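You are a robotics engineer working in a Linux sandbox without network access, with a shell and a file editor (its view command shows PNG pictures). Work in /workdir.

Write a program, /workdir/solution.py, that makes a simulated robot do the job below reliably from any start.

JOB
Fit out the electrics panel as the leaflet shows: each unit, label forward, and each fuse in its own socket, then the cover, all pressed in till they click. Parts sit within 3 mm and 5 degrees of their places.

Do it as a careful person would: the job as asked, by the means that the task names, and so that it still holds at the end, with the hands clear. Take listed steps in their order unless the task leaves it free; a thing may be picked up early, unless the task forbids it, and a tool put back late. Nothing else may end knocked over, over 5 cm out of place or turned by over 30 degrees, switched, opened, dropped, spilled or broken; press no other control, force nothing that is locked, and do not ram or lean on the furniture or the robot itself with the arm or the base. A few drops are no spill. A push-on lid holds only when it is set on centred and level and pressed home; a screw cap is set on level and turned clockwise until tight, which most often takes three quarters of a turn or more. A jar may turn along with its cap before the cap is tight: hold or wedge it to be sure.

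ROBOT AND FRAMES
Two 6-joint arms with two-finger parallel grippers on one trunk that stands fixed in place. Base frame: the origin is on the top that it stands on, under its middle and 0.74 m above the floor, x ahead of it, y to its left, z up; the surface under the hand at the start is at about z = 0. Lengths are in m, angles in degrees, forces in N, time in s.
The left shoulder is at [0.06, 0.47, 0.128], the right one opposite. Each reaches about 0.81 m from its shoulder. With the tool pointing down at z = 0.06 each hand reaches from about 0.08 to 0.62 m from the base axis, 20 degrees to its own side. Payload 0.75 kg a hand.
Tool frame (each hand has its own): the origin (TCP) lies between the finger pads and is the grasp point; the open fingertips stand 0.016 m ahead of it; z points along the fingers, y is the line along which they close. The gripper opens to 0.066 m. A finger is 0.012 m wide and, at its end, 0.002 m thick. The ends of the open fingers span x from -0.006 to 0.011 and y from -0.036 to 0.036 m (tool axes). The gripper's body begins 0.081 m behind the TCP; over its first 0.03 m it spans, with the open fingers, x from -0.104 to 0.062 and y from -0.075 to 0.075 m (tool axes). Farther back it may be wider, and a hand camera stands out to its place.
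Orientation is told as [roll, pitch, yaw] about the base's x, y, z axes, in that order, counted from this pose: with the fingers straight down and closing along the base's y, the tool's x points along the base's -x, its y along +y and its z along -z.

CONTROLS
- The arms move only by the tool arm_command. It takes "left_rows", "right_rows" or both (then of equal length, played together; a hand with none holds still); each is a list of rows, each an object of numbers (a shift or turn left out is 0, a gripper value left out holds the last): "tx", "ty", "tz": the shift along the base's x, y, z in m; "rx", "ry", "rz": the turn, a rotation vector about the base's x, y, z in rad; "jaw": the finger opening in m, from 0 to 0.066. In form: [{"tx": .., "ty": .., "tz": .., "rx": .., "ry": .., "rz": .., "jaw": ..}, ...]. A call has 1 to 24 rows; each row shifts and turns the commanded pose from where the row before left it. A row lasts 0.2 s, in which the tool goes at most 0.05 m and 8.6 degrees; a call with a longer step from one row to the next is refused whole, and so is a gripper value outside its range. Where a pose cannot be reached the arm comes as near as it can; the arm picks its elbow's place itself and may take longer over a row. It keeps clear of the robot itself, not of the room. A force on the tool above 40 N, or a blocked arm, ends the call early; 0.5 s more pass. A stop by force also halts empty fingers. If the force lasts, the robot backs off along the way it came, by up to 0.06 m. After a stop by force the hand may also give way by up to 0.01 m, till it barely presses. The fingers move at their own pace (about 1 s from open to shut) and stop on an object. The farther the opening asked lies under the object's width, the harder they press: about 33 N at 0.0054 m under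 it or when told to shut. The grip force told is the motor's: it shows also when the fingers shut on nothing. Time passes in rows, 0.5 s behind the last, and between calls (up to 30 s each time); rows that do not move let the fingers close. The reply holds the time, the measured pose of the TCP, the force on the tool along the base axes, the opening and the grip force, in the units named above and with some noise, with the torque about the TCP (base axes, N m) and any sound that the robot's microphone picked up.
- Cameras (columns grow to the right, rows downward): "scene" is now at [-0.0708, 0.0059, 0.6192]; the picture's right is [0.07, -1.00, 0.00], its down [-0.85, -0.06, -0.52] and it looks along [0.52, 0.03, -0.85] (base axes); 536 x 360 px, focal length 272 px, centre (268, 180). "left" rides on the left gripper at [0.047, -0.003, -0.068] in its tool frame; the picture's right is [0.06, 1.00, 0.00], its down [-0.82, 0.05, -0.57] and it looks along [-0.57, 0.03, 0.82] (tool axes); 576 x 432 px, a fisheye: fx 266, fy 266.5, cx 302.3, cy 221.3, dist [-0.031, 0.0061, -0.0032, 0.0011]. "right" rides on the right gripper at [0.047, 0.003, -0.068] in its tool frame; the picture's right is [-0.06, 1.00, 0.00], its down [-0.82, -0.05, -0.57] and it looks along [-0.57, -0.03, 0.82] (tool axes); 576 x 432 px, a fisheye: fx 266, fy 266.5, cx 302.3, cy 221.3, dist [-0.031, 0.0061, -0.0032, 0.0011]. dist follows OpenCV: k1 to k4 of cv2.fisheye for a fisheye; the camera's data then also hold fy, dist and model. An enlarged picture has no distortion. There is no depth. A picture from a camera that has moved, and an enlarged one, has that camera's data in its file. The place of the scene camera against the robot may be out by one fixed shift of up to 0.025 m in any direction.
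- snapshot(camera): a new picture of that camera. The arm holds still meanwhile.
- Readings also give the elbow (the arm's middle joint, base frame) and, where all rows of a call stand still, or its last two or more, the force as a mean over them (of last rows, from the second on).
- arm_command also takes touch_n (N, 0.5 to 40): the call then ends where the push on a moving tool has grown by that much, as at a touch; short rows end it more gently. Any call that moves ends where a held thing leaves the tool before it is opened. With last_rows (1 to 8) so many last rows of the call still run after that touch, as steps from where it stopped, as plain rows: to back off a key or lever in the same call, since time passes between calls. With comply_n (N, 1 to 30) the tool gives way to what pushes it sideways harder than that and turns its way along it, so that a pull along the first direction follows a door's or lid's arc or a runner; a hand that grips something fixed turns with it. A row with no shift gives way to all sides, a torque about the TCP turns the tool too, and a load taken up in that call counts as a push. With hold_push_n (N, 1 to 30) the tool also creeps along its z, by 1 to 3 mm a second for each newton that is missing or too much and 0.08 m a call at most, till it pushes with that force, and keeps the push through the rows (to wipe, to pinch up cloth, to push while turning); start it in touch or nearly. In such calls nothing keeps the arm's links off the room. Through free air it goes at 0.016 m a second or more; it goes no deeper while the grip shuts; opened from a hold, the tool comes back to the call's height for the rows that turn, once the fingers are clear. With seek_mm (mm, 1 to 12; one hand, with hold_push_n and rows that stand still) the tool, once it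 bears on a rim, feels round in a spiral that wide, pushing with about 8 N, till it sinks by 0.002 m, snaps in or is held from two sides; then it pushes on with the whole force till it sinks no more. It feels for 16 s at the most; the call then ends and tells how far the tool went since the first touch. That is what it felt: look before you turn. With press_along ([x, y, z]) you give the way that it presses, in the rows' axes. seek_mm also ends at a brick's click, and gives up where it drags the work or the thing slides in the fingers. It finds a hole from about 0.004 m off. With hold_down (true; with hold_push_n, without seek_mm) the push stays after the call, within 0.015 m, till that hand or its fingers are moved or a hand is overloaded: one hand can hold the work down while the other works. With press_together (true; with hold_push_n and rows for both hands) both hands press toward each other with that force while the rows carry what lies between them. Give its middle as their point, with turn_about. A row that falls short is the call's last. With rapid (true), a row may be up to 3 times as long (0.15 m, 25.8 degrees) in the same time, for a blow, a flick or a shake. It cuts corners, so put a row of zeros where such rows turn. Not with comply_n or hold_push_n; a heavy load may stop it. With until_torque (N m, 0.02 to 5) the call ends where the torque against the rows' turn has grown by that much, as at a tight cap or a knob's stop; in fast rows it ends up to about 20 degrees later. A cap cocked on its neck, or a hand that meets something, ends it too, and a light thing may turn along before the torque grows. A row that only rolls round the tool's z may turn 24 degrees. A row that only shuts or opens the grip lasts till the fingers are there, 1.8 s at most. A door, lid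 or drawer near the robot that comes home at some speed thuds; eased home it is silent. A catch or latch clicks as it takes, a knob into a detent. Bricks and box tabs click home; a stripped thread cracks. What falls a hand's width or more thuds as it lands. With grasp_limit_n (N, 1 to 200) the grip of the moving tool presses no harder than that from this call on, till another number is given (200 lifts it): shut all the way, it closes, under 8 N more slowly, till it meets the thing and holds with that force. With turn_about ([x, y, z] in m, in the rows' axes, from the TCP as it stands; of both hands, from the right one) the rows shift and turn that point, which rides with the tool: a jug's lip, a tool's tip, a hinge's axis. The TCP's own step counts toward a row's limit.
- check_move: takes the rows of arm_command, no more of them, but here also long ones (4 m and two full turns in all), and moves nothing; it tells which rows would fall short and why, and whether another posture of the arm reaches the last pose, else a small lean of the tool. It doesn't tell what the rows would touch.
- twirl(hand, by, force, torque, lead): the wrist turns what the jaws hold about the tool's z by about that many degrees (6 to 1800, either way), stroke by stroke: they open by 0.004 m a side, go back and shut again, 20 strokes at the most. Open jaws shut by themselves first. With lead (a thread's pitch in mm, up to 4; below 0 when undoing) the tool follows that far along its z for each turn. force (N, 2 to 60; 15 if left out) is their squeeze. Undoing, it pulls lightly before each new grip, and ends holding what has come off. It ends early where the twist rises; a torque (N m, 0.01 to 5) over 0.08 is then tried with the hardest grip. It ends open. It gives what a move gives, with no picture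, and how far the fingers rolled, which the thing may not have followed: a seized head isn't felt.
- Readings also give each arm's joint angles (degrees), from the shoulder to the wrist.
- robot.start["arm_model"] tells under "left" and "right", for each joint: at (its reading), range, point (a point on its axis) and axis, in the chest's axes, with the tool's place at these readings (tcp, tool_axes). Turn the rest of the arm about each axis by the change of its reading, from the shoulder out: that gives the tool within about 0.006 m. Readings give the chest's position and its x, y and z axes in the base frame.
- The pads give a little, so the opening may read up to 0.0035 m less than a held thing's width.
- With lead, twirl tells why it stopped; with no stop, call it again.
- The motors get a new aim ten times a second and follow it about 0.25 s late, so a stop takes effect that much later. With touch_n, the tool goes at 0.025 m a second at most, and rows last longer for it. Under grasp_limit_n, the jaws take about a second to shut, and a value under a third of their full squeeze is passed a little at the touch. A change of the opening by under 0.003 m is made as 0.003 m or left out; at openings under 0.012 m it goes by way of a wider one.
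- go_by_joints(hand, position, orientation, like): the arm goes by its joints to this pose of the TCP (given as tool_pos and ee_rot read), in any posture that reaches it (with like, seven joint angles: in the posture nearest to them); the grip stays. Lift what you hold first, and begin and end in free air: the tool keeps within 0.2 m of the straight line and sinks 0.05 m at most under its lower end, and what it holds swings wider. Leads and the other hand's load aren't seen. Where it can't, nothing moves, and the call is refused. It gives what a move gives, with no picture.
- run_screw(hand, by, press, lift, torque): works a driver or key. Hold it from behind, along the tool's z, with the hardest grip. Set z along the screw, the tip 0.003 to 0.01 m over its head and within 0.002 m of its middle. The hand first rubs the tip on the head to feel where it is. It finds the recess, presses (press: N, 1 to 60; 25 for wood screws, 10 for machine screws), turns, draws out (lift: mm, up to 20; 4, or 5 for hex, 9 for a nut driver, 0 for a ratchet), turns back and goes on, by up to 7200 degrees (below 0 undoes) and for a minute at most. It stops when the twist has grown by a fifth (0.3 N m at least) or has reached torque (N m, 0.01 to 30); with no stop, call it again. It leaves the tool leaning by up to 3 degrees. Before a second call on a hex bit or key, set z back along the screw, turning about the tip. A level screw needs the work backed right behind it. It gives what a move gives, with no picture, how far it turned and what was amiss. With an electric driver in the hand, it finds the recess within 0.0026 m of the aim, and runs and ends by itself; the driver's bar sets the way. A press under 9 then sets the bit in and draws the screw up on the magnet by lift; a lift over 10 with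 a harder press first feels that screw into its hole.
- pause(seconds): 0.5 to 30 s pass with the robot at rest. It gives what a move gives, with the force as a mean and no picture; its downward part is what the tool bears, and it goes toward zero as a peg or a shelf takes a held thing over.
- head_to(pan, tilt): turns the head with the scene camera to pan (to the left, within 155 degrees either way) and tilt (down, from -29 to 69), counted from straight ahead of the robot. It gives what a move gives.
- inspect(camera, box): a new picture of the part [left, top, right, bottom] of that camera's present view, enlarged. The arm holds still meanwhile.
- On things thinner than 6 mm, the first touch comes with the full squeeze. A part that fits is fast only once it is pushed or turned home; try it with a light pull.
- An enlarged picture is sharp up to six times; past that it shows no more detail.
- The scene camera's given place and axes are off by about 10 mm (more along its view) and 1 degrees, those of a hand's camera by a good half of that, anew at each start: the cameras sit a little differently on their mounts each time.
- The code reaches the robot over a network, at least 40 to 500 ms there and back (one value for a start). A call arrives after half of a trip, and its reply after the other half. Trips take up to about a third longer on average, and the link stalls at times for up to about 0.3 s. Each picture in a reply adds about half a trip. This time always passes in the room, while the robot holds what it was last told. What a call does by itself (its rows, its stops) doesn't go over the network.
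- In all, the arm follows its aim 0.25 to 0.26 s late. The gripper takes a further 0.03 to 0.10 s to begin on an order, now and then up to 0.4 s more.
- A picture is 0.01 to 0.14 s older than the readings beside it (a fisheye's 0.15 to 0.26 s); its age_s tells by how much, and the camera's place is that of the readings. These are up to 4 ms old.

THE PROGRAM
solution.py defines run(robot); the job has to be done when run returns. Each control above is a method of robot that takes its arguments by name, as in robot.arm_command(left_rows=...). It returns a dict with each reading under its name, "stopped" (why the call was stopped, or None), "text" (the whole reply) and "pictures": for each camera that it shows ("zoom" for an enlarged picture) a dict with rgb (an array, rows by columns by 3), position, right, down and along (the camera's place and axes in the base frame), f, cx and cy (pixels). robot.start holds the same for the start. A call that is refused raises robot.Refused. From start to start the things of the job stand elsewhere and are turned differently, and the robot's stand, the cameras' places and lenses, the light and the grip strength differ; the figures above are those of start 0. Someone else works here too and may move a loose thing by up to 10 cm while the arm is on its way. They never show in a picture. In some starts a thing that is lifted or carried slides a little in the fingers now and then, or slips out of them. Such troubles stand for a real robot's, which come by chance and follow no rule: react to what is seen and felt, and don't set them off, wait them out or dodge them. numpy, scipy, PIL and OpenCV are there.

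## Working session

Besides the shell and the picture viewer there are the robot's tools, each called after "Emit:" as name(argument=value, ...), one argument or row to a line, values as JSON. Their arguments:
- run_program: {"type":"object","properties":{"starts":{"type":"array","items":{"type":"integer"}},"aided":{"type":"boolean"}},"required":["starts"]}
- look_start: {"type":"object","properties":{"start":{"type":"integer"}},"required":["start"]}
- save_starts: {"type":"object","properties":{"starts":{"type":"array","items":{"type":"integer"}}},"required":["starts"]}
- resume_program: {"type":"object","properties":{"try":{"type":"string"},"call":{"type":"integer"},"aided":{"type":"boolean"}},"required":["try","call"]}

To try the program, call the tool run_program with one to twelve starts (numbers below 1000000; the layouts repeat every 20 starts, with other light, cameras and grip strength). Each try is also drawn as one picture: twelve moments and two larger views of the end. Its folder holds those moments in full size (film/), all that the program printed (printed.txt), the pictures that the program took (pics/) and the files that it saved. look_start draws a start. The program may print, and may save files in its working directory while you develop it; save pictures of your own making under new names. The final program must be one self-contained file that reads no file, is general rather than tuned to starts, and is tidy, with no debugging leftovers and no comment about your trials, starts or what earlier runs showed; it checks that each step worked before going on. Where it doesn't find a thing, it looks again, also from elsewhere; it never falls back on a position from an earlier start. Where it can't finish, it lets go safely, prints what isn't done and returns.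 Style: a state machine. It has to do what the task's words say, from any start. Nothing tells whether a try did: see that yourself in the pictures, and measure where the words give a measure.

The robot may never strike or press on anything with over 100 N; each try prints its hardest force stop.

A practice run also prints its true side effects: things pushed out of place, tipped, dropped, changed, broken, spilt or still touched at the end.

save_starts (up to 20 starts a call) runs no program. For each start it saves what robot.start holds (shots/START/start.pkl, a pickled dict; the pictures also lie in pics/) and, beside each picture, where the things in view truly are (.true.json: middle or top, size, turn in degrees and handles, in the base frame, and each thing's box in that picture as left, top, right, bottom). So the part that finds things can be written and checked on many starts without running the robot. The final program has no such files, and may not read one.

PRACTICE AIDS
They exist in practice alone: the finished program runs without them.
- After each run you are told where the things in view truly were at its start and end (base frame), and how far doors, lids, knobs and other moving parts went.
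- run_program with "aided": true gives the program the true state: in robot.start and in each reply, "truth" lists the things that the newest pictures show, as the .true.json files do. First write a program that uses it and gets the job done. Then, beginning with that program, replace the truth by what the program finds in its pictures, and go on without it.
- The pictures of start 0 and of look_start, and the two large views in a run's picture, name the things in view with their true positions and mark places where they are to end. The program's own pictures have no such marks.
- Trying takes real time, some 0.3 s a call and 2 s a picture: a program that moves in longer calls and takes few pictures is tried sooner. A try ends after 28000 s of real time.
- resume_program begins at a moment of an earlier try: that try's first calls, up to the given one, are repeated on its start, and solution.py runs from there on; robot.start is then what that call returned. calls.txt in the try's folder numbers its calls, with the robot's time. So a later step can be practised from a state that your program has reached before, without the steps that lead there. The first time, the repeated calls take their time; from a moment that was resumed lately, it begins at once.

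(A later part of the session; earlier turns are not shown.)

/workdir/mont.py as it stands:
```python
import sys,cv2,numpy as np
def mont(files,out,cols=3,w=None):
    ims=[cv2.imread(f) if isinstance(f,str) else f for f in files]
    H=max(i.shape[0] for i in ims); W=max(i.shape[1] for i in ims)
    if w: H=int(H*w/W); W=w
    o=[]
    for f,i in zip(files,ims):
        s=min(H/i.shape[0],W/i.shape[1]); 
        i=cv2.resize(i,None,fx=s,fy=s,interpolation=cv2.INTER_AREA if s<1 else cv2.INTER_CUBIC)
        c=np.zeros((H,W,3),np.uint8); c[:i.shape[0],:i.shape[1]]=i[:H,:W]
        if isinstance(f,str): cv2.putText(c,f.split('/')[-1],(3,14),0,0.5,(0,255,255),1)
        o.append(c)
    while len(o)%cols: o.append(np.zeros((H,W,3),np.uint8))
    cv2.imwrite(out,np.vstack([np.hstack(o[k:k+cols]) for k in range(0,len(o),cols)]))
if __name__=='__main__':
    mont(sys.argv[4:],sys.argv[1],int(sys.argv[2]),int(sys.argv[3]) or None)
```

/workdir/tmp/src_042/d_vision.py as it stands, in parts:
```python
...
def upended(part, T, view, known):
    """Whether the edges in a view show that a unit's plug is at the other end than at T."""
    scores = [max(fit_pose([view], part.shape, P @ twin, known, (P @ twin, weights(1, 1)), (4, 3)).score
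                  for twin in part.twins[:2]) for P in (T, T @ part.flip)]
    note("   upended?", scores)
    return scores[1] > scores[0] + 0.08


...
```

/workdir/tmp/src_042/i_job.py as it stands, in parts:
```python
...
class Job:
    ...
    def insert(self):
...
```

Emit:
run_program(
  starts=[336,337,338,339,340,341,342,345],
  aided=true,
)

```text
start 336: the program ran to its end; ended at 877 s after 472 calls; force stops 0; side effects: none; picture: runs/042_start336/film.png
truly, at the start (base frame, m): ignition unit middle [0.456, 0.077, 0.026], turned 123.0 degrees; voltage regulator middle [0.224, -0.016, 0.026], turned 38.0 degrees; starter relay middle [0.358, 0.317, 0.02], turned 81.0 degrees; flasher relay middle [0.179, -0.114, 0.022], turned -162.0 degrees; red fuse middle [0.264, -0.16, 0.029], turned -90.0 degrees; blue fuse middle [0.329, 0.165, 0.029], turned -90.0 degrees; yellow fuse middle [0.264, -0.205, 0.029], turned -90.0 degrees; fuse cover middle [0.447, 0.278, 0.026], turned -25.0 degrees; electrics panel middle [0.345, 0.0, 0.034], turned -90.0 degrees; electrics board middle [0.344, 0.0, 0.014], turned -90.0 degrees; electrics leaflet middle [0.616, -0.077, 0.133], turned -88.0 degrees
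truly, at the end (base frame, m): ignition unit middle [0.374, 0.062, 0.069], turned -90.0 degrees; voltage regulator middle [0.374, -0.014, 0.067], turned -90.0 degrees; starter relay middle [0.374, -0.074, 0.061], turned -90.0 degrees; flasher relay middle [0.318, 0.068, 0.063], turned -90.0 degrees; red fuse middle [0.323, -0.01, 0.055], turned -90.0 degrees; blue fuse middle [0.323, -0.036, 0.055], turned -90.0 degrees; yellow fuse middle [0.323, -0.062, 0.055], turned -89.0 degrees; fuse cover middle [0.322, -0.036, 0.057], turned 90.0 degrees
All parts are in.

start 337: the program ran to its end; ended at 779 s after 476 calls; force stops 0; side effects: none; picture: runs/042_start337/film.png
truly, at the start (base frame, m): ignition unit middle [0.143, -0.092, 0.023], turned -119.0 degrees; voltage regulator middle [0.175, 0.022, 0.026], turned -176.0 degrees; starter relay middle [0.463, 0.21, 0.02], turned 5.0 degrees; flasher relay middle [0.394, -0.265, 0.029], turned 34.0 degrees; red fuse middle [0.214, -0.16, 0.029], turned -90.0 degrees; blue fuse middle [0.279, 0.165, 0.029], turned -90.0 degrees; yellow fuse middle [0.214, -0.205, 0.029], turned -90.0 degrees; fuse cover middle [0.211, 0.247, 0.026], turned 66.0 degrees; electrics panel middle [0.295, 0.0, 0.034], turned -90.0 degrees; electrics board middle [0.294, 0.0, 0.014], turned -90.0 degrees; electrics leaflet middle [0.576, 0.018, 0.133], turned -91.0 degrees
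truly, at the end (base frame, m): ignition unit middle [0.324, 0.062, 0.069], turned -90.0 degrees; voltage regulator middle [0.324, -0.014, 0.067], turned -90.0 degrees; starter relay middle [0.324, -0.074, 0.061], turned -90.0 degrees; flasher relay middle [0.268, 0.068, 0.063], turned -90.0 degrees; red fuse middle [0.272, -0.01, 0.055], turned -90.0 degrees; blue fuse middle [0.272, -0.036, 0.055], turned -91.0 degrees; yellow fuse middle [0.273, -0.062, 0.055], turned -90.0 degrees; fuse cover middle [0.272, -0.036, 0.057], turned 90.0 degrees
insert: the ignition unit has slid in the fingers
All parts are in.

start 338: the program ran to its end; ended at 897 s after 463 calls; force stops 0; side effects: none; picture: runs/042_start338/film.png
truly, at the start (base frame, m): ignition unit middle [0.169, -0.29, 0.026], turned 13.0 degrees; voltage regulator middle [0.168, 0.04, 0.026], turned 153.0 degrees; starter relay middle [0.291, 0.282, 0.028], turned 10.0 degrees; flasher relay middle [0.096, -0.153, 0.015], turned -175.0 degrees; red fuse middle [0.214, -0.16, 0.029], turned -90.0 degrees; blue fuse middle [0.279, 0.165, 0.029], turned -90.0 degrees; yellow fuse middle [0.214, -0.205, 0.029], turned -90.0 degrees; fuse cover middle [0.169, 0.161, 0.026], turned -86.0 degrees; electrics panel middle [0.295, 0.0, 0.034], turned -90.0 degrees; electrics board middle [0.294, 0.0, 0.014], turned -90.0 degrees; electrics leaflet middle [0.557, -0.11, 0.133], turned -89.0 degrees
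truly, at the end (base frame, m): ignition unit middle [0.324, 0.062, 0.069], turned -90.0 degrees; voltage regulator middle [0.324, -0.014, 0.067], turned -90.0 degrees; starter relay middle [0.324, -0.074, 0.061], turned -90.0 degrees; flasher relay middle [0.268, 0.068, 0.063], turned -90.0 degrees; red fuse middle [0.272, -0.01, 0.055], turned -90.0 degrees; blue fuse middle [0.273, -0.036, 0.055], turned -90.0 degrees; yellow fuse middle [0.273, -0.062, 0.055], turned -90.0 degrees; fuse cover middle [0.272, -0.036, 0.057], turned -90.0 degrees
All parts are in.

start 339: the program ran to its end; ended at 940 s after 524 calls; force stops 0; side effects: none; picture: runs/042_start339/film.png
truly, at the start (base frame, m): ignition unit middle [0.463, -0.144, 0.026], turned 166.0 degrees; voltage regulator middle [0.217, 0.055, 0.026], turned 131.0 degrees; starter relay middle [0.46, -0.027, 0.028], turned 173.0 degrees; flasher relay middle [0.226, -0.1, 0.029], turned -50.0 degrees; red fuse middle [0.264, -0.16, 0.029], turned -90.0 degrees; blue fuse middle [0.329, 0.165, 0.029], turned -90.0 degrees; yellow fuse middle [0.264, -0.205, 0.029], turned -90.0 degrees; fuse cover middle [0.212, 0.172, 0.026], turned -99.0 degrees; electrics panel middle [0.345, 0.0, 0.034], turned -90.0 degrees; electrics board middle [0.344, 0.0, 0.014], turned -90.0 degrees; electrics leaflet middle [0.625, -0.008, 0.133], turned -89.0 degrees
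truly, at the end (base frame, m): ignition unit middle [0.374, 0.062, 0.069], turned -90.0 degrees; voltage regulator middle [0.374, -0.014, 0.067], turned -90.0 degrees; starter relay middle [0.374, -0.073, 0.061], turned -89.0 degrees; flasher relay middle [0.318, 0.069, 0.063], turned -89.0 degrees; red fuse middle [0.322, -0.01, 0.055], turned -90.0 degrees; blue fuse middle [0.322, -0.036, 0.055], turned -91.0 degrees; yellow fuse middle [0.322, -0.062, 0.055], turned -90.0 degrees; fuse cover middle [0.322, -0.036, 0.057], turned -90.0 degrees
All parts are in.

start 340: the program ran to its end; ended at 834 s after 459 calls; force stops 0; side effects: none; picture: runs/042_start340/film.png
truly, at the start (base frame, m): ignition unit middle [0.422, -0.261, 0.026], turned 123.0 degrees; voltage regulator middle [0.215, -0.098, 0.026], turned 97.0 degrees; starter relay middle [0.207, 0.067, 0.028], turned -159.0 degrees; flasher relay middle [0.282, -0.262, 0.029], turned 155.0 degrees; red fuse middle [0.264, -0.16, 0.029], turned -90.0 degrees; blue fuse middle [0.329, 0.165, 0.029], turned -90.0 degrees; yellow fuse middle [0.264, -0.205, 0.029], turned -90.0 degrees; fuse cover middle [0.241, 0.252, 0.026], turned -77.0 degrees; electrics panel middle [0.345, 0.0, 0.034], turned -90.0 degrees; electrics board middle [0.344, 0.0, 0.014], turned -90.0 degrees; electrics leaflet middle [0.611, -0.108, 0.133], turned -91.0 degrees
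truly, at the end (base frame, m): ignition unit middle [0.374, 0.062, 0.069], turned -89.0 degrees; voltage regulator middle [0.374, -0.014, 0.067], turned -90.0 degrees; starter relay middle [0.374, -0.074, 0.061], turned -90.0 degrees; flasher relay middle [0.318, 0.068, 0.063], turned -90.0 degrees; red fuse middle [0.323, -0.01, 0.055], turned -90.0 degrees; blue fuse middle [0.323, -0.036, 0.055], turned -90.0 degrees; yellow fuse middle [0.322, -0.062, 0.055], turned -89.0 degrees; fuse cover middle [0.322, -0.036, 0.057], turned -90.0 degrees
All parts are in.

start 341: the program ran to its end; ended at 826 s after 460 calls; force stops 0; side effects: none; picture: runs/042_start341/film.png
truly, at the start (base frame, m): ignition unit middle [0.269, -0.163, 0.026], turned 40.0 degrees; voltage regulator middle [0.271, 0.228, 0.026], turned -6.0 degrees; starter relay middle [0.325, 0.268, 0.028], turned 20.0 degrees; flasher relay middle [0.135, -0.121, 0.029], turned -76.0 degrees; red fuse middle [0.164, -0.16, 0.029], turned -90.0 degrees; blue fuse middle [0.229, 0.165, 0.029], turned -90.0 degrees; yellow fuse middle [0.164, -0.205, 0.029], turned -90.0 degrees; fuse cover middle [0.133, -0.028, 0.026], turned 92.0 degrees; electrics panel middle [0.245, 0.0, 0.034], turned -90.0 degrees; electrics leaflet middle [0.514, -0.059, 0.133], turned -91.0 degrees; electrics board middle [0.244, 0.0, 0.014], turned -90.0 degrees
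truly, at the end (base frame, m): ignition unit middle [0.274, 0.062, 0.069], turned -90.0 degrees; voltage regulator middle [0.274, -0.014, 0.067], turned -90.0 degrees; starter relay middle [0.274, -0.074, 0.061], turned -90.0 degrees; flasher relay middle [0.218, 0.068, 0.063], turned -90.0 degrees; red fuse middle [0.223, -0.01, 0.055], turned -90.0 degrees; blue fuse middle [0.223, -0.036, 0.055], turned -90.0 degrees; yellow fuse middle [0.223, -0.062, 0.055], turned -90.0 degrees; fuse cover middle [0.222, -0.036, 0.057], turned 90.0 degrees
All parts are in.

start 342: the program ran to its end; ended at 890 s after 470 calls; force stops 0; side effects: none; picture: runs/042_start342/film.png
truly, at the start (base frame, m): ignition unit middle [0.172, -0.153, 0.026], turned -92.0 degrees; voltage regulator middle [0.356, 0.313, 0.021], turned 1.0 degrees; starter relay middle [0.333, 0.227, 0.028], turned 97.0 degrees; flasher relay middle [0.376, -0.289, 0.029], turned 14.0 degrees; red fuse middle [0.214, -0.16, 0.029], turned -90.0 degrees; blue fuse middle [0.279, 0.165, 0.029], turned -90.0 degrees; yellow fuse middle [0.214, -0.205, 0.029], turned -90.0 degrees; fuse cover middle [0.149, 0.148, 0.025], turned 170.0 degrees; electrics panel middle [0.295, 0.0, 0.034], turned -90.0 degrees; electrics board middle [0.294, 0.0, 0.014], turned -90.0 degrees; electrics leaflet middle [0.564, 0.001, 0.133], turned -90.0 degrees
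truly, at the end (base frame, m): ignition unit middle [0.324, 0.062, 0.069], turned -90.0 degrees; voltage regulator middle [0.324, -0.014, 0.067], turned -90.0 degrees; starter relay middle [0.324, -0.074, 0.062], turned -90.0 degrees; flasher relay middle [0.268, 0.068, 0.063], turned -90.0 degrees; red fuse middle [0.272, -0.01, 0.055], turned -91.0 degrees; blue fuse middle [0.273, -0.036, 0.055], turned -90.0 degrees; yellow fuse middle [0.273, -0.062, 0.055], turned -90.0 degrees; fuse cover middle [0.272, -0.036, 0.057], turned 90.0 degrees
All parts are in.

start 345: the program ran to its end; ended at 773 s after 447 calls; force stops 0; side effects: none; picture: runs/042_start345/film.png
truly, at the start (base frame, m): ignition unit middle [0.153, -0.186, 0.026], turned 128.0 degrees; voltage regulator middle [0.257, 0.226, 0.04], turned -170.0 degrees; starter relay middle [0.342, 0.256, 0.028], turned 160.0 degrees; flasher relay middle [0.413, -0.209, 0.029], turned -38.0 degrees; red fuse middle [0.214, -0.16, 0.029], turned -90.0 degrees; blue fuse middle [0.279, 0.165, 0.029], turned -90.0 degrees; yellow fuse middle [0.214, -0.205, 0.029], turned -90.0 degrees; fuse cover middle [0.14, -0.049, 0.022], turned -106.0 degrees; electrics panel middle [0.295, 0.0, 0.034], turned -90.0 degrees; electrics board middle [0.294, 0.0, 0.014], turned -90.0 degrees; electrics leaflet middle [0.574, -0.051, 0.133], turned -91.0 degrees
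truly, at the end (base frame, m): ignition unit middle [0.324, 0.062, 0.069], turned -90.0 degrees; voltage regulator middle [0.324, -0.014, 0.067], turned -90.0 degrees; starter relay middle [0.324, -0.074, 0.061], turned -90.0 degrees; flasher relay middle [0.268, 0.068, 0.063], turned -90.0 degrees; red fuse middle [0.272, -0.01, 0.055], turned -90.0 degrees; blue fuse middle [0.272, -0.036, 0.055], turned -90.0 degrees; yellow fuse middle [0.273, -0.062, 0.055], turned -90.0 degrees; fuse cover middle [0.272, -0.036, 0.057], turned -90.0 degrees
All parts are in.
```

Emit:
save_starts(
  starts=[400,401,402,403,404,405,406,407,408,409,410,411,412,413,414,415,416,417,418,419],
)

```text
shots/400: start.pkl, pics/000_scene.true.json, pics/000_right.true.json, pics/000_left.true.json
shots/401: start.pkl, pics/000_scene.true.json, pics/000_right.true.json, pics/000_left.true.json
shots/402: start.pkl, pics/000_scene.true.json, pics/000_right.true.json, pics/000_left.true.json
shots/403: start.pkl, pics/000_scene.true.json, pics/000_right.true.json, pics/000_left.true.json
shots/404: start.pkl, pics/000_scene.true.json, pics/000_right.true.json, pics/000_left.true.json
shots/405: start.pkl, pics/000_scene.true.json, pics/000_right.true.json, pics/000_left.true.json
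shots/406: start.pkl, pics/000_scene.true.json, pics/000_right.true.json, pics/000_left.true.json
shots/407: start.pkl, pics/000_scene.true.json, pics/000_right.true.json, pics/000_left.true.json
shots/408: start.pkl, pics/000_scene.true.json, pics/000_right.true.json, pics/000_left.true.json
shots/409: start.pkl, pics/000_scene.true.json, pics/000_right.true.json, pics/000_left.true.json
shots/410: start.pkl, pics/000_scene.true.json, pics/000_right.true.json, pics/000_left.true.json
shots/411: start.pkl, pics/000_scene.true.json, pics/000_right.true.json, pics/000_left.true.json
shots/412: start.pkl, pics/000_scene.true.json, pics/000_right.true.json, pics/000_left.true.json
shots/413: start.pkl, pics/000_scene.true.json, pics/000_right.true.json, pics/000_left.true.json
shots/414: start.pkl, pics/000_scene.true.json, pics/000_right.true.json, pics/000_left.true.json
shots/415: start.pkl, pics/000_scene.true.json, pics/000_right.true.json, pics/000_left.true.json
shots/416: start.pkl, pics/000_scene.true.json, pics/000_right.true.json, pics/000_left.true.json
shots/417: start.pkl, pics/000_scene.true.json, pics/000_right.true.json, pics/000_left.true.json
shots/418: start.pkl, pics/000_scene.true.json, pics/000_right.true.json, pics/000_left.true.json
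shots/419: start.pkl, pics/000_scene.true.json, pics/000_right.true.json, pics/000_left.true.json
```

Emit:
save_starts(
  starts=[420,421,422,423,424,425,426,427,428,429,430,431,432,433,434,435,436,437,438,439],
)

```text
shots/420: start.pkl, pics/000_scene.true.json, pics/000_right.true.json, pics/000_left.true.json
shots/421: start.pkl, pics/000_scene.true.json, pics/000_right.true.json, pics/000_left.true.json
shots/422: start.pkl, pics/000_scene.true.json, pics/000_right.true.json, pics/000_left.true.json
shots/423: start.pkl, pics/000_scene.true.json, pics/000_right.true.json, pics/000_left.true.json
shots/424: start.pkl, pics/000_scene.true.json, pics/000_right.true.json, pics/000_left.true.json
shots/425: start.pkl, pics/000_scene.true.json, pics/000_right.true.json, pics/000_left.true.json
shots/426: start.pkl, pics/000_scene.true.json, pics/000_right.true.json, pics/000_left.true.json
shots/427: start.pkl, pics/000_scene.true.json, pics/000_right.true.json, pics/000_left.true.json
shots/428: start.pkl, pics/000_scene.true.json, pics/000_right.true.json, pics/000_left.true.json
shots/429: start.pkl, pics/000_scene.true.json, pics/000_right.true.json, pics/000_left.true.json
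shots/430: start.pkl, pics/000_scene.true.json, pics/000_right.true.json, pics/000_left.true.json
shots/431: start.pkl, pics/000_scene.true.json, pics/000_right.true.json, pics/000_left.true.json
shots/432: start.pkl, pics/000_scene.true.json, pics/000_right.true.json, pics/000_left.true.json
shots/433: start.pkl, pics/000_scene.true.json, pics/000_right.true.json, pics/000_left.true.json
shots/434: start.pkl, pics/000_scene.true.json, pics/000_right.true.json, pics/000_left.true.json
shots/435: start.pkl, pics/000_scene.true.json, pics/000_right.true.json, pics/000_left.true.json
shots/436: start.pkl, pics/000_scene.true.json, pics/000_right.true.json, pics/000_left.true.json
shots/437: start.pkl, pics/000_scene.true.json, pics/000_right.true.json, pics/000_left.true.json
shots/438: start.pkl, pics/000_scene.true.json, pics/000_right.true.json, pics/000_left.true.json
shots/439: start.pkl, pics/000_scene.true.json, pics/000_right.true.json, pics/000_left.true.json
```

Emit:
save_starts(
  starts=[440,441,442,443,444,445,446,447,448,449,450,451,452,453,454,455,456,457,458,459],
)

```text
shots/440: start.pkl, pics/000_scene.true.json, pics/000_right.true.json, pics/000_left.true.json
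shots/441: start.pkl, pics/000_scene.true.json, pics/000_right.true.json, pics/000_left.true.json
shots/442: start.pkl, pics/000_scene.true.json, pics/000_right.true.json, pics/000_left.true.json
shots/443: start.pkl, pics/000_scene.true.json, pics/000_right.true.json, pics/000_left.true.json
shots/444: start.pkl, pics/000_scene.true.json, pics/000_right.true.json, pics/000_left.true.json
shots/445: start.pkl, pics/000_scene.true.json, pics/000_right.true.json, pics/000_left.true.json
shots/446: start.pkl, pics/000_scene.true.json, pics/000_right.true.json, pics/000_left.true.json
shots/447: start.pkl, pics/000_scene.true.json, pics/000_right.true.json, pics/000_left.true.json
shots/448: start.pkl, pics/000_scene.true.json, pics/000_right.true.json, pics/000_left.true.json
shots/449: start.pkl, pics/000_scene.true.json, pics/000_right.true.json, pics/000_left.true.json
shots/450: start.pkl, pics/000_scene.true.json, pics/000_right.true.json, pics/000_left.true.json
shots/451: start.pkl, pics/000_scene.true.json, pics/000_right.true.json, pics/000_left.true.json
shots/452: start.pkl, pics/000_scene.true.json, pics/000_right.true.json, pics/000_left.true.json
shots/453: start.pkl, pics/000_scene.true.json, pics/000_right.true.json, pics/000_left.true.json
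shots/454: start.pkl, pics/000_scene.true.json, pics/000_right.true.json, pics/000_left.true.json
shots/455: start.pkl, pics/000_scene.true.json, pics/000_right.true.json, pics/000_left.true.json
shots/456: start.pkl, pics/000_scene.true.json, pics/000_right.true.json, pics/000_left.true.json
shots/457: start.pkl, pics/000_scene.true.json, pics/000_right.true.json, pics/000_left.true.json
shots/458: start.pkl, pics/000_scene.true.json, pics/000_right.true.json, pics/000_left.true.json
shots/459: start.pkl, pics/000_scene.true.json, pics/000_right.true.json, pics/000_left.true.json
```

Emit:
save_starts(
  starts=[460,461,462,463,464,465,466,467,468,469,470,471,472,473,474,475,476,477,478,479],
)

```text
shots/460: start.pkl, pics/000_scene.true.json, pics/000_right.true.json, pics/000_left.true.json
shots/461: start.pkl, pics/000_scene.true.json, pics/000_right.true.json, pics/000_left.true.json
shots/462: start.pkl, pics/000_scene.true.json, pics/000_right.true.json, pics/000_left.true.json
shots/463: start.pkl, pics/000_scene.true.json, pics/000_right.true.json, pics/000_left.true.json
shots/464: start.pkl, pics/000_scene.true.json, pics/000_right.true.json, pics/000_left.true.json
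shots/465: start.pkl, pics/000_scene.true.json, pics/000_right.true.json, pics/000_left.true.json
shots/466: start.pkl, pics/000_scene.true.json, pics/000_right.true.json, pics/000_left.true.json
shots/467: start.pkl, pics/000_scene.true.json, pics/000_right.true.json, pics/000_left.true.json
shots/468: start.pkl, pics/000_scene.true.json, pics/000_right.true.json, pics/000_left.true.json
shots/469: start.pkl, pics/000_scene.true.json, pics/000_right.true.json, pics/000_left.true.json
shots/470: start.pkl, pics/000_scene.true.json, pics/000_right.true.json, pics/000_left.true.json
shots/471: start.pkl, pics/000_scene.true.json, pics/000_right.true.json, pics/000_left.true.json
shots/472: start.pkl, pics/000_scene.true.json, pics/000_right.true.json, pics/000_left.true.json
shots/473: start.pkl, pics/000_scene.true.json, pics/000_right.true.json, pics/000_left.true.json
shots/474: start.pkl, pics/000_scene.true.json, pics/000_right.true.json, pics/000_left.true.json
shots/475: start.pkl, pics/000_scene.true.json, pics/000_right.true.json, pics/000_left.true.json
shots/476: start.pkl, pics/000_scene.true.json, pics/000_right.true.json, pics/000_left.true.json
shots/477: start.pkl, pics/000_scene.true.json, pics/000_right.true.json, pics/000_left.true.json
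shots/478: start.pkl, pics/000_scene.true.json, pics/000_right.true.json, pics/000_left.true.json
shots/479: start.pkl, pics/000_scene.true.json, pics/000_right.true.json, pics/000_left.true.json
```

Emit:
save_starts(
  starts=[480,481,482,483,484,485,486,487,488,489,490,491,492,493,494,495,496,497,498,499],
)

```text
shots/480: start.pkl, pics/000_scene.true.json, pics/000_right.true.json, pics/000_left.true.json
shots/481: start.pkl, pics/000_scene.true.json, pics/000_right.true.json, pics/000_left.true.json
shots/482: start.pkl, pics/000_scene.true.json, pics/000_right.true.json, pics/000_left.true.json
shots/483: start.pkl, pics/000_scene.true.json, pics/000_right.true.json, pics/000_left.true.json
shots/484: start.pkl, pics/000_scene.true.json, pics/000_right.true.json, pics/000_left.true.json
shots/485: start.pkl, pics/000_scene.true.json, pics/000_right.true.json, pics/000_left.true.json
shots/486: start.pkl, pics/000_scene.true.json, pics/000_right.true.json, pics/000_left.true.json
shots/487: start.pkl, pics/000_scene.true.json, pics/000_right.true.json, pics/000_left.true.json
shots/488: start.pkl, pics/000_scene.true.json, pics/000_right.true.json, pics/000_left.true.json
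shots/489: start.pkl, pics/000_scene.true.json, pics/000_right.true.json, pics/000_left.true.json
shots/490: start.pkl, pics/000_scene.true.json, pics/000_right.true.json, pics/000_left.true.json
shots/491: start.pkl, pics/000_scene.true.json, pics/000_right.true.json, pics/000_left.true.json
shots/492: start.pkl, pics/000_scene.true.json, pics/000_right.true.json, pics/000_left.true.json
shots/493: start.pkl, pics/000_scene.true.json, pics/000_right.true.json, pics/000_left.true.json
shots/494: start.pkl, pics/000_scene.true.json, pics/000_right.true.json, pics/000_left.true.json
shots/495: start.pkl, pics/000_scene.true.json, pics/000_right.true.json, pics/000_left.true.json
shots/496: start.pkl, pics/000_scene.true.json, pics/000_right.true.json, pics/000_left.true.json
shots/497: start.pkl, pics/000_scene.true.json, pics/000_right.true.json, pics/000_left.true.json
shots/498: start.pkl, pics/000_scene.true.json, pics/000_right.true.json, pics/000_left.true.json
shots/499: start.pkl, pics/000_scene.true.json, pics/000_right.true.json, pics/000_left.true.json
```

```bash
cd /workdir; cat > dev/t70.py <<'E'
# camera conditions of the saved starts
import cv2,numpy as np,glob,pickle,sys
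sys.path.insert(0,'/workdir')
from mont import mont
np.set_printoptions(precision=2,suppress=True,linewidth=200)
rows={}
def stats(f):
    im=cv2.imread(f).astype(np.float32); b,g,r=np.moveaxis(cv2.GaussianBlur(im,(0,0),1.5),-1,0)
    wood=(np.log((r+6)/(b+6))>0.3)&(np.log((r+6)/(g+6))<0.35)&(np.log((r+6)/(g+6))>0)&(r>60)
    if wood.sum()<3000: return [np.nan]*5
    l=cv2.cvtColor(im,cv2.COLOR_BGR2GRAY)
    hp=l-cv2.GaussianBlur(l,(0,0),1.2); noise=np.median(np.abs(hp[wood]))
    g1=cv2.GaussianBlur(l,(0,0),0.5); g2=cv2.GaussianBlur(l,(0,0),2)
    e=lambda x:np.percentile(np.hypot(cv2.Sobel(x,-1,1,0),cv2.Sobel(x,-1,0,1)),99.5)
    return [np.median(g[wood]),np.median(np.log(r/g)[wood]),np.median(np.log(b/g)[wood]),noise,e(g1)/e(g2)]
for s in range(400,500): rows[s]=np.array([stats('shots/%d/pics/000_%s.png'%(s,c)) for c in('scene','left','right')])
for s in (325,): rows[s]=np.array([stats('runs/040_start325/pics/000_%s.png'%c) for c in('scene','left','right')])
S=np.array(list(rows)); A=np.array(list(rows.values()))
print(rows[325])
for c,cn in enumerate(('scene','left','right')):
    for k,kn in enumerate(('level','r/g','b/g','noise','sharp')):
        a=A[:,c,k]; o=np.argsort(a); o=o[np.isfinite(a[o])]
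        print(cn,kn,'med %.2f'%np.nanmedian(a),'low',[(int(S[i]),round(float(a[i]),2)) for i in o[:3]],'high',[(int(S[i]),round(float(a[i]),2)) for i in o[::-1][:3]])
E
python dev/t70.py
```

```text
[[200.14   0.16  -0.35   3.95   2.96]
 [129.1    0.19  -0.38   1.3    2.08]
 [139.29   0.19  -0.36   1.52   2.13]]
scene level med 134.73 low [(492, 83.49), (406, 88.94), (479, 92.12)] high [(325, 200.14), (437, 189.51), (483, 177.91)]
scene r/g med 0.17 low [(454, 0.08), (499, 0.1), (492, 0.1)] high [(497, 0.23), (496, 0.22), (465, 0.22)]
scene b/g med -0.34 low [(446, -0.41), (420, -0.4), (496, -0.4)] high [(448, -0.23), (479, -0.23), (478, -0.24)]
scene noise med 2.62 low [(448, 0.66), (479, 0.82), (436, 1.02)] high [(325, 3.95), (460, 3.94), (459, 3.91)]
scene sharp med 2.62 low [(414, 2.24), (420, 2.28), (423, 2.28)] high [(421, 3.1), (489, 3.04), (457, 3.02)]
left level med 139.09 low [(426, 91.82), (479, 110.83), (457, 113.51)] high [(411, 214.26), (429, 188.57), (432, 183.99)]
left r/g med 0.18 low [(460, 0.08), (463, 0.12), (433, 0.12)] high [(499, 0.24), (478, 0.24), (487, 0.23)]
left b/g med -0.35 low [(446, -0.42), (425, -0.41), (482, -0.41)] high [(419, -0.21), (422, -0.25), (481, -0.26)]
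left noise med 1.14 low [(494, 0.7), (444, 0.7), (401, 0.71)] high [(460, 2.05), (429, 1.8), (406, 1.8)]
left sharp med 2.07 low [(440, 1.5), (422, 1.67), (408, 1.68)] high [(403, 2.52), (492, 2.41), (406, 2.4)]
right level med 145.32 low [(468, 86.96), (488, 91.66), (407, 105.4)] high [(403, 213.39), (432, 210.23), (415, 192.24)]
right r/g med 0.18 low [(411, 0.1), (427, 0.1), (463, 0.12)] high [(479, 0.24), (490, 0.23), (482, 0.23)]
right b/g med -0.35 low [(482, -0.42), (452, -0.41), (440, -0.41)] high [(488, -0.23), (468, -0.24), (499, -0.27)]
right noise med 1.16 low [(464, 0.71), (413, 0.72), (405, 0.75)] high [(416, 1.9), (439, 1.9), (472, 1.9)]
right sharp med 1.99 low [(448, 1.59), (438, 1.59), (484, 1.6)] high [(416, 2.58), (427, 2.53), (421, 2.45)]
```

Emit:
run_program(
  starts=[492,411,403,432,468,426,437,479],
  aided=true,
)

```text
start 492: the program ran to its end; ended at 743 s after 462 calls; force stops 0; side effects: none; picture: runs/048_start492/film.png
truly, at the start (base frame, m): ignition unit middle [0.197, -0.294, 0.026], turned -46.0 degrees; voltage regulator middle [0.42, -0.051, 0.026], turned -138.0 degrees; starter relay middle [0.422, 0.086, 0.028], turned -56.0 degrees; flasher relay middle [0.385, -0.173, 0.029], turned -106.0 degrees; red fuse middle [0.214, -0.16, 0.029], turned -90.0 degrees; blue fuse middle [0.279, 0.165, 0.029], turned -90.0 degrees; yellow fuse middle [0.214, -0.205, 0.029], turned -90.0 degrees; fuse cover middle [0.19, 0.25, 0.026], turned -126.0 degrees; electrics panel middle [0.295, 0.0, 0.034], turned -90.0 degrees; electrics board middle [0.294, 0.0, 0.014], turned -90.0 degrees; electrics leaflet middle [0.578, 0.026, 0.133], turned -90.0 degrees
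truly, at the end (base frame, m): ignition unit middle [0.324, 0.062, 0.069], turned -90.0 degrees; voltage regulator middle [0.324, -0.014, 0.067], turned -90.0 degrees; starter relay middle [0.324, -0.074, 0.061], turned -90.0 degrees; flasher relay middle [0.268, 0.068, 0.063], turned -90.0 degrees; red fuse middle [0.272, -0.01, 0.055], turned -90.0 degrees; blue fuse middle [0.273, -0.036, 0.055], turned -90.0 degrees; yellow fuse middle [0.273, -0.062, 0.055], turned -90.0 degrees; fuse cover middle [0.272, -0.036, 0.057], turned -90.0 degrees
All parts are in.

start 411: the program ran to its end; ended at 951 s after 529 calls; force stops 0; side effects: none; picture: runs/048_start411/film.png
truly, at the start (base frame, m): ignition unit middle [0.411, 0.093, 0.026], turned 100.0 degrees; voltage regulator middle [0.284, 0.308, 0.023], turned -179.0 degrees; starter relay middle [0.471, 0.213, 0.014], turned -8.0 degrees; flasher relay middle [0.304, -0.228, 0.029], turned 47.0 degrees; red fuse middle [0.214, -0.16, 0.029], turned -90.0 degrees; blue fuse middle [0.279, 0.165, 0.029], turned -90.0 degrees; yellow fuse middle [0.214, -0.205, 0.029], turned -90.0 degrees; fuse cover middle [0.112, 0.074, 0.017], turned 76.0 degrees; electrics panel middle [0.295, 0.0, 0.034], turned -90.0 degrees; electrics board middle [0.294, 0.0, 0.014], turned -90.0 degrees; electrics leaflet middle [0.566, -0.019, 0.133], turned -90.0 degrees
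truly, at the end (base frame, m): ignition unit middle [0.324, 0.062, 0.069], turned -91.0 degrees; voltage regulator middle [0.324, -0.014, 0.067], turned -90.0 degrees; starter relay middle [0.324, -0.074, 0.061], turned -90.0 degrees; flasher relay middle [0.268, 0.068, 0.063], turned -90.0 degrees; red fuse middle [0.273, -0.01, 0.055], turned -90.0 degrees; blue fuse middle [0.273, -0.036, 0.055], turned -90.0 degrees; yellow fuse middle [0.273, -0.062, 0.055], turned -90.0 degrees; fuse cover middle [0.272, -0.036, 0.057], turned -90.0 degrees
insert: the ignition unit has slid in the fingers
hand_over: the fuse cover has left the fingers
pick: the fuse cover isn't where it seemed to be
All parts are in.

start 403: the program ran to its end; ended at 785 s after 481 calls; force stops 0; side effects: none; picture: runs/048_start403/film.png
truly, at the start (base frame, m): ignition unit middle [0.304, -0.298, 0.026], turned -119.0 degrees; voltage regulator middle [0.424, 0.124, 0.026], turned -180.0 degrees; starter relay middle [0.419, 0.045, 0.028], turned -125.0 degrees; flasher relay middle [0.451, -0.124, 0.015], turned 1.0 degrees; red fuse middle [0.214, -0.16, 0.029], turned -90.0 degrees; blue fuse middle [0.279, 0.165, 0.029], turned -90.0 degrees; yellow fuse middle [0.214, -0.205, 0.029], turned -90.0 degrees; fuse cover middle [0.376, 0.292, 0.026], turned -87.0 degrees; electrics panel middle [0.295, 0.0, 0.034], turned -90.0 degrees; electrics board middle [0.294, 0.0, 0.014], turned -90.0 degrees; electrics leaflet middle [0.564, 0.0, 0.133], turned -90.0 degrees
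truly, at the end (base frame, m): ignition unit middle [0.324, 0.062, 0.069], turned -90.0 degrees; voltage regulator middle [0.324, -0.014, 0.067], turned -90.0 degrees; starter relay middle [0.324, -0.074, 0.061], turned -90.0 degrees; flasher relay middle [0.268, 0.068, 0.063], turned -90.0 degrees; red fuse middle [0.273, -0.01, 0.055], turned -90.0 degrees; blue fuse middle [0.273, -0.036, 0.055], turned -90.0 degrees; yellow fuse middle [0.273, -0.062, 0.055], turned -90.0 degrees; fuse cover middle [0.272, -0.036, 0.057], turned -90.0 degrees
All parts are in.

start 432: the program ran to its end; ended at 954 s after 496 calls; force stops 0; side effects: none; picture: runs/048_start432/film.png
truly, at the start (base frame, m): ignition unit middle [0.197, -0.294, 0.026], turned -47.0 degrees; voltage regulator middle [0.42, -0.051, 0.026], turned -138.0 degrees; starter relay middle [0.422, 0.086, 0.028], turned -56.0 degrees; flasher relay middle [0.385, -0.173, 0.029], turned -106.0 degrees; red fuse middle [0.214, -0.16, 0.029], turned -90.0 degrees; blue fuse middle [0.279, 0.165, 0.029], turned -90.0 degrees; yellow fuse middle [0.214, -0.205, 0.029], turned -90.0 degrees; fuse cover middle [0.19, 0.25, 0.026], turned -126.0 degrees; electrics panel middle [0.295, 0.0, 0.034], turned -90.0 degrees; electrics board middle [0.294, 0.0, 0.014], turned -90.0 degrees; electrics leaflet middle [0.578, 0.026, 0.133], turned -90.0 degrees
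truly, at the end (base frame, m): ignition unit middle [0.324, 0.062, 0.069], turned -90.0 degrees; voltage regulator middle [0.324, -0.014, 0.067], turned -90.0 degrees; starter relay middle [0.324, -0.074, 0.062], turned -90.0 degrees; flasher relay middle [0.268, 0.068, 0.063], turned -90.0 degrees; red fuse middle [0.273, -0.01, 0.055], turned -90.0 degrees; blue fuse middle [0.272, -0.036, 0.055], turned -90.0 degrees; yellow fuse middle [0.273, -0.062, 0.055], turned -90.0 degrees; fuse cover middle [0.272, -0.036, 0.057], turned -90.0 degrees
insert: the ignition unit has slid in the fingers
hand_over: the left arm was stopped: stopped in row 24 (left hand): the held thing left the tool; the commanded pose is now the measured one
All parts are in.

start 468: the program ran to its end; ended at 837 s after 475 calls; force stops 0; side effects: none; picture: runs/048_start468/film.png
truly, at the start (base frame, m): ignition unit middle [0.212, -0.278, 0.026], turned 102.0 degrees; voltage regulator middle [0.402, 0.138, 0.026], turned 158.0 degrees; starter relay middle [0.168, 0.005, 0.028], turned 42.0 degrees; flasher relay middle [0.445, -0.056, 0.024], turned 25.0 degrees; red fuse middle [0.214, -0.16, 0.029], turned -90.0 degrees; blue fuse middle [0.279, 0.165, 0.029], turned -90.0 degrees; yellow fuse middle [0.214, -0.205, 0.029], turned -90.0 degrees; fuse cover middle [0.215, 0.176, 0.026], turned -46.0 degrees
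truly, at the end (base frame, m): ignition unit middle [0.324, 0.062, 0.069], turned -90.0 degrees; voltage regulator middle [0.324, -0.014, 0.067], turned -90.0 degrees; starter relay middle [0.324, -0.074, 0.061], turned -90.0 degrees; flasher relay middle [0.268, 0.068, 0.063], turned -90.0 degrees; red fuse middle [0.273, -0.01, 0.055], turned -90.0 degrees; blue fuse middle [0.273, -0.036, 0.055], turned -90.0 degrees; yellow fuse middle [0.273, -0.062, 0.055], turned -90.0 degrees; fuse cover middle [0.272, -0.036, 0.057], turned 90.0 degrees
All parts are in.

start 426: the program ran to its end; ended at 907 s after 495 calls; force stops 0; side effects: none; picture: runs/048_start426/film.png
truly, at the start (base frame, m): ignition unit middle [0.454, -0.201, 0.026], turned 178.0 degrees; voltage regulator middle [0.418, 0.313, 0.021], turned -73.0 degrees; starter relay middle [0.456, 0.238, 0.028], turned 54.0 degrees; flasher relay middle [0.447, -0.279, 0.029], turned 78.0 degrees; red fuse middle [0.264, -0.16, 0.029], turned -90.0 degrees; blue fuse middle [0.329, 0.165, 0.029], turned -90.0 degrees; yellow fuse middle [0.264, -0.205, 0.029], turned -90.0 degrees; fuse cover middle [0.249, 0.278, 0.026], turned 135.0 degrees; electrics panel middle [0.345, 0.0, 0.034], turned -90.0 degrees; electrics board middle [0.344, 0.0, 0.014], turned -90.0 degrees; electrics leaflet middle [0.621, 0.064, 0.133], turned -92.0 degrees
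truly, at the end (base frame, m): ignition unit middle [0.374, 0.062, 0.069], turned -90.0 degrees; voltage regulator middle [0.374, -0.014, 0.067], turned -90.0 degrees; starter relay middle [0.375, -0.074, 0.061], turned -90.0 degrees; flasher relay middle [0.318, 0.068, 0.063], turned -90.0 degrees; red fuse middle [0.323, -0.01, 0.055], turned -90.0 degrees; blue fuse middle [0.323, -0.036, 0.055], turned -89.0 degrees; yellow fuse middle [0.323, -0.062, 0.055], turned -89.0 degrees; fuse cover middle [0.322, -0.036, 0.057], turned 90.0 degrees
insert: the ignition unit has slid in the fingers
inspect: the left arm was stopped: stopped in row 16 (left hand): the held thing left the tool; the commanded pose is now the measured one
All parts are in.

start 437: the program ran to its end; ended at 805 s after 479 calls; force stops 0; side effects: none; picture: runs/048_start437/film.png
truly, at the start (base frame, m): ignition unit middle [0.143, -0.092, 0.023], turned -119.0 degrees; voltage regulator middle [0.175, 0.022, 0.026], turned -176.0 degrees; starter relay middle [0.463, 0.21, 0.02], turned 5.0 degrees; flasher relay middle [0.394, -0.265, 0.029], turned 34.0 degrees; red fuse middle [0.214, -0.16, 0.029], turned -90.0 degrees; blue fuse middle [0.279, 0.165, 0.029], turned -90.0 degrees; yellow fuse middle [0.214, -0.205, 0.029], turned -90.0 degrees; fuse cover middle [0.211, 0.247, 0.026], turned 66.0 degrees; electrics panel middle [0.295, 0.0, 0.034], turned -90.0 degrees; electrics board middle [0.294, 0.0, 0.014], turned -90.0 degrees; electrics leaflet middle [0.576, 0.018, 0.133], turned -91.0 degrees
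truly, at the end (base frame, m): ignition unit middle [0.324, 0.062, 0.069], turned -90.0 degrees; voltage regulator middle [0.324, -0.014, 0.067], turned -90.0 degrees; starter relay middle [0.324, -0.074, 0.061], turned -90.0 degrees; flasher relay middle [0.268, 0.068, 0.063], turned -90.0 degrees; red fuse middle [0.273, -0.01, 0.055], turned -90.0 degrees; blue fuse middle [0.273, -0.036, 0.055], turned -90.0 degrees; yellow fuse middle [0.273, -0.062, 0.055], turned -90.0 degrees; fuse cover middle [0.272, -0.036, 0.057], turned 90.0 degrees
All parts are in.

start 479: the program ran to its end; ended at 752 s after 461 calls; force stops 0; side effects: none; picture: runs/048_start479/film.png
truly, at the start (base frame, m): ignition unit middle [0.463, -0.144, 0.026], turned 166.0 degrees; voltage regulator middle [0.217, 0.055, 0.026], turned 131.0 degrees; starter relay middle [0.46, -0.027, 0.028], turned 173.0 degrees; flasher relay middle [0.225, -0.1, 0.029], turned -50.0 degrees; red fuse middle [0.264, -0.16, 0.029], turned -90.0 degrees; blue fuse middle [0.329, 0.165, 0.029], turned -90.0 degrees; yellow fuse middle [0.264, -0.205, 0.029], turned -90.0 degrees; fuse cover middle [0.212, 0.172, 0.026], turned -99.0 degrees; electrics panel middle [0.345, 0.0, 0.034], turned -90.0 degrees; electrics board middle [0.344, 0.0, 0.014], turned -90.0 degrees; electrics leaflet middle [0.625, -0.009, 0.133], turned -89.0 degrees
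truly, at the end (base frame, m): ignition unit middle [0.374, 0.062, 0.069], turned -90.0 degrees; voltage regulator middle [0.374, -0.014, 0.067], turned -90.0 degrees; starter relay middle [0.374, -0.073, 0.061], turned -90.0 degrees; flasher relay middle [0.318, 0.068, 0.063], turned -90.0 degrees; red fuse middle [0.322, -0.01, 0.055], turned -89.0 degrees; blue fuse middle [0.323, -0.036, 0.055], turned -90.0 degrees; yellow fuse middle [0.323, -0.062, 0.055], turned -90.0 degrees; fuse cover middle [0.322, -0.036, 0.057], turned -90.0 degrees
All parts are in.
```

```bash
cd /workdir; grep -n "TROUBLE" -B14 runs/048_start411/log.txt | grep -v "creep\|slid?" | cut -c1-140 | sed 's/^[0-9]*[-:]//' | tail -34; python - <<'E'
import glob,re,numpy as np,collections
np.set_printoptions(precision=2,suppress=True,linewidth=200)
D=collections.defaultdict(list)
for f in glob.glob('runs/04[1-9]_start*/log.txt'):
    part=None
    for l in open(f):
        w=l.split()
        if len(w)<3: continue
        if w[1]=='=====': part=' '.join(w[3:5])
        elif w[1]=='check': D['check '+part].append((float(w[4]),f[5:17],w[0]))
        elif w[1]=='seat': D['seat'].append((float(w[2]),f[5:17],w[0]))
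        elif w[1]=='look': D['look '+part].append((float(w[3]),f[5:17],w[0]))
        elif w[1]=='hold': D['hold '+part].append((float(w[3]),f[5:17],w[0]))
        elif w[1]=='station': D['station'].append((float(w[2]),f[5:17],w[0]))
        elif w[1]=='sight': D['sight'].append((float(w[3]),f[5:17],w[0]))
        elif w[1]=='upended?': a,b=map(float,re.findall(r'[\d.]+',l.split('?')[1])); D['upended(neg)'].append((round(a-b,2),f[5:17],w[0]))
for k in sorted(D):
    v=sorted(D[k]); print(k,len(v),'med',v[len(v)//2][0],v[:3])
E
```

```text
 90    truth  ignition unit est-true [-1.47 1.08 -0.19] tilt 71.4/71 yaw 109.1/49 true-seat [-138 -132 66]
 90 plan ignition unit 0.10 1 0.00 0.10 [0.00] ((right [-0.00 0.27 -0.96] [1.00 0.01 -0.00] [-0.02 0.74 33]))
 90 ===== INSERT ignition unit 197.40 real 299
 93    upended? (0.41 0.27)
 93 label [0.00 0.00]
 93 hold right 0.40 0.68 303.50 23.00 [-4.53 0.03 4.28 0.69 1.03 -0.56]
 93    truth  ignition unit est-true [0.81 -1.45 -0.32] tilt 1.2/1 yaw 0.6/-90 true-seat [-0.42 -2.00 39]
 93 TROUBLE the ignition unit has slid in the fingers
-
446    truth  fuse cover est-true [1.23 1.29 -0.39] tilt 89.5/90 yaw -30.5/76 true-seat [-160 110 -40]
456 grasp left 19.20 24.00 [-0.19 0.85 0.81 -0.49 0.17 0.09]
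457 ===== INSPECT fuse cover 837.40 real 1030
458 hold left 0.43 1.04 665.50 19.20 [-1.11 -0.66 -0.70 -13 0.09 2.72]
458    truth  fuse cover est-true [-0.04 0.39 -1.45] tilt 103.2/99 yaw 167.6/75 true-seat [-156 109 7.00]
458 plan fuse cover 2.51 4 0.00 0.42 [0.00 0.28] ((left [-0.94 -0.26 0.22] [-0.22 -0.01 -0.97] [-1.50 9.53 14]) (right [0.00 0.26 -0.97]
458 plan fuse cover 3.32 21 0.00 0.63 [0.00 0.89] ((left [0.94 0.26 0.22] [0.22 0.01 -0.97] [1.50 -9.53 14]) (right [0.00 -0.00 -1.00] [
458 ===== HAND_OVER fuse cover 837.40 real 1033
460 TROUBLE the fuse cover has left the fingers
-
472 zoom fuse cover 0.35 [36 189 28]
472    truth  fuse cover est-true [123 -232 -202] tilt 89.3/103 yaw -3.9/154 true-seat [-66 457 173]
473 zoom fuse cover 0.41 [-61 -229 57]
473    truth  fuse cover est-true [27 -650 -173] tilt 63.9/103 yaw -93.4/154 true-seat [-66 457 173]
474 zoom fuse cover 0 [304 370 16]
474    truth  fuse cover est-true [391 -51 -214] tilt 90.0/103 yaw -5.1/154 true-seat [-66 457 173]
475 zoom fuse cover 0.74 [-157 441 46]
475    truth  fuse cover est-true [-70 20 -184] tilt 109.2/103 yaw 86.7/154 true-seat [-66 457 173]
475 ===== PICK fuse cover 851.30 real 1081
475 plan fuse cover 4.94 73 1.67 0.42 [0.28 0.28] ((left [0.00 0.50 0.87] [1.00 0.00 0.00] [0.00 9.00 6.50]) (right [0.00 0.26 -0.97] [1
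475 plan fuse cover 8.30 328 1.67 0.97 [0.28 0.28 0.28] ((left [0.00 -0.50 0.87] [-1.00 0.00 0.00] [0.00 -9.00 6.50]) (right [0.00 -0.97
476    TEXT heard: thud
477 look left 0.46 0.45 [22 25 -9.85 30 19 -84]
477    truth  fuse cover est-true [34 137 17] tilt 76.7/0 yaw 46.5/-126 true-seat [-150 357 -45]
477 TROUBLE the fuse cover isn't where it seemed to be
check blue fuse 23 med 0.63 [(0.54, '048_start479', '390'), (0.57, '041_start332', '394'), (0.57, '042_start341', '390')]
check flasher relay 23 med 0.75 [(0.71, '042_start339', '337'), (0.71, '042_start340', '325'), (0.73, '041_start334', '333')]
check fuse cover 23 med 0.74 [(0.68, '048_start479', '461'), (0.69, '041_start330', '488'), (0.69, '048_start426', '495')]
check ignition unit 23 med 0.63 [(0.58, '041_start331', '111'), (0.58, '042_start342', '116'), (0.59, '041_start332', '114')]
check red fuse 23 med 0.78 [(0.64, '042_start336', '361'), (0.66, '048_start437', '375'), (0.68, '042_start337', '366')]
check starter relay 23 med 0.72 [(0.66, '041_start331', '277'), (0.68, '042_start342', '255'), (0.68, '048_start468', '262')]
check voltage regulator 23 med 0.7 [(0.66, '041_start330', '211'), (0.66, '048_start426', '197'), (0.67, '041_start333', '177')]
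check yellow fuse 23 med 0.83 [(0.67, '048_start437', '439'), (0.71, '041_start332', '426'), (0.75, '048_start403', '440')]
hold blue fuse 69 med 0.33 [(0.17, '048_start426', '414'), (0.2, '042_start339', '435'), (0.2, '048_start426', '416')]
hold flasher relay 143 med 0.65 [(0.35, '048_start403', '282'), (0.37, '042_start341', '274'), (0.39, '041_start334', '280')]
hold fuse cover 72 med 0.64 [(0.43, '048_start411', '458'), (0.51, '048_start426', '479'), (0.53, '048_start426', '482')]
hold ignition unit 138 med 0.56 [(0.3, '042_start339', '90'), (0.31, '048_start479', '93'), (0.32, '041_start330', '124')]
hold red fuse 69 med 0.4 [(0.25, '041_start334', '350'), (0.3, '041_start334', '352'), (0.3, '041_start334', '355')]
hold starter relay 145 med 0.58 [(0.37, '041_start334', '236'), (0.39, '041_start334', '239'), (0.39, '048_start426', '215')]
hold voltage regulator 123 med 0.7 [(0.48, '041_start334', '166'), (0.48, '041_start334', '169'), (0.48, '042_start342', '159')]
hold yellow fuse 69 med 0.41 [(0.26, '048_start426', '451'), (0.31, '041_start335', '413'), (0.32, '042_start340', '411')]
look blue fuse 52 med 1.74 [(1.5, '042_start339', '407'), (1.51, '041_start325', '397'), (1.51, '041_start334', '369')]
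look flasher relay 92 med 1.18 [(0.88, '041_start331', '305'), (0.93, '041_start332', '284'), (0.93, '042_start341', '263')]
look fuse cover 60 med 1.37 [(0.23, '041_start333', '416'), (0.45, '041_start325', '460'), (0.46, '048_start411', '477')]
look ignition unit 96 med 1.24 [(0.98, '042_start340', '70'), (1.0, '048_start492', '74'), (1.02, '041_start335', '73')]
look red fuse 46 med 1.83 [(1.6, '042_start340', '331'), (1.6, '048_start437', '349'), (1.62, '048_start492', '330')]
look starter relay 96 med 0.98 [(0.61, '042_start345', '191'), (0.62, '048_start403', '218'), (0.63, '042_start345', '193')]
look voltage regulator 94 med 0.94 [(0.52, '041_start331', '116'), (0.53, '041_start325', '164'), (0.54, '041_start325', '138')]
look yellow fuse 46 med 1.92 [(1.68, '048_start492', '393'), (1.72, '048_start426', '435'), (1.77, '041_start331', '415')]
seat 370 med 0.78 [(0.61, '041_start331', '321'), (0.61, '041_start331', '324'), (0.62, '041_start325', '334')]
sight 230 med 0.73 [(0.62, '048_start468', '11'), (0.63, '042_start337', '11'), (0.65, '048_start426', '19')]
station 23 med 0.83 [(0.78, '041_start330', '5'), (0.79, '048_start479', '5'), (0.8, '041_start335', '5')]
upended(neg) 747 med 0.2 [(-0.24, '041_start325', '133'), (-0.02, '041_start330', '235'), (-0.01, '041_start330', '234')]
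```

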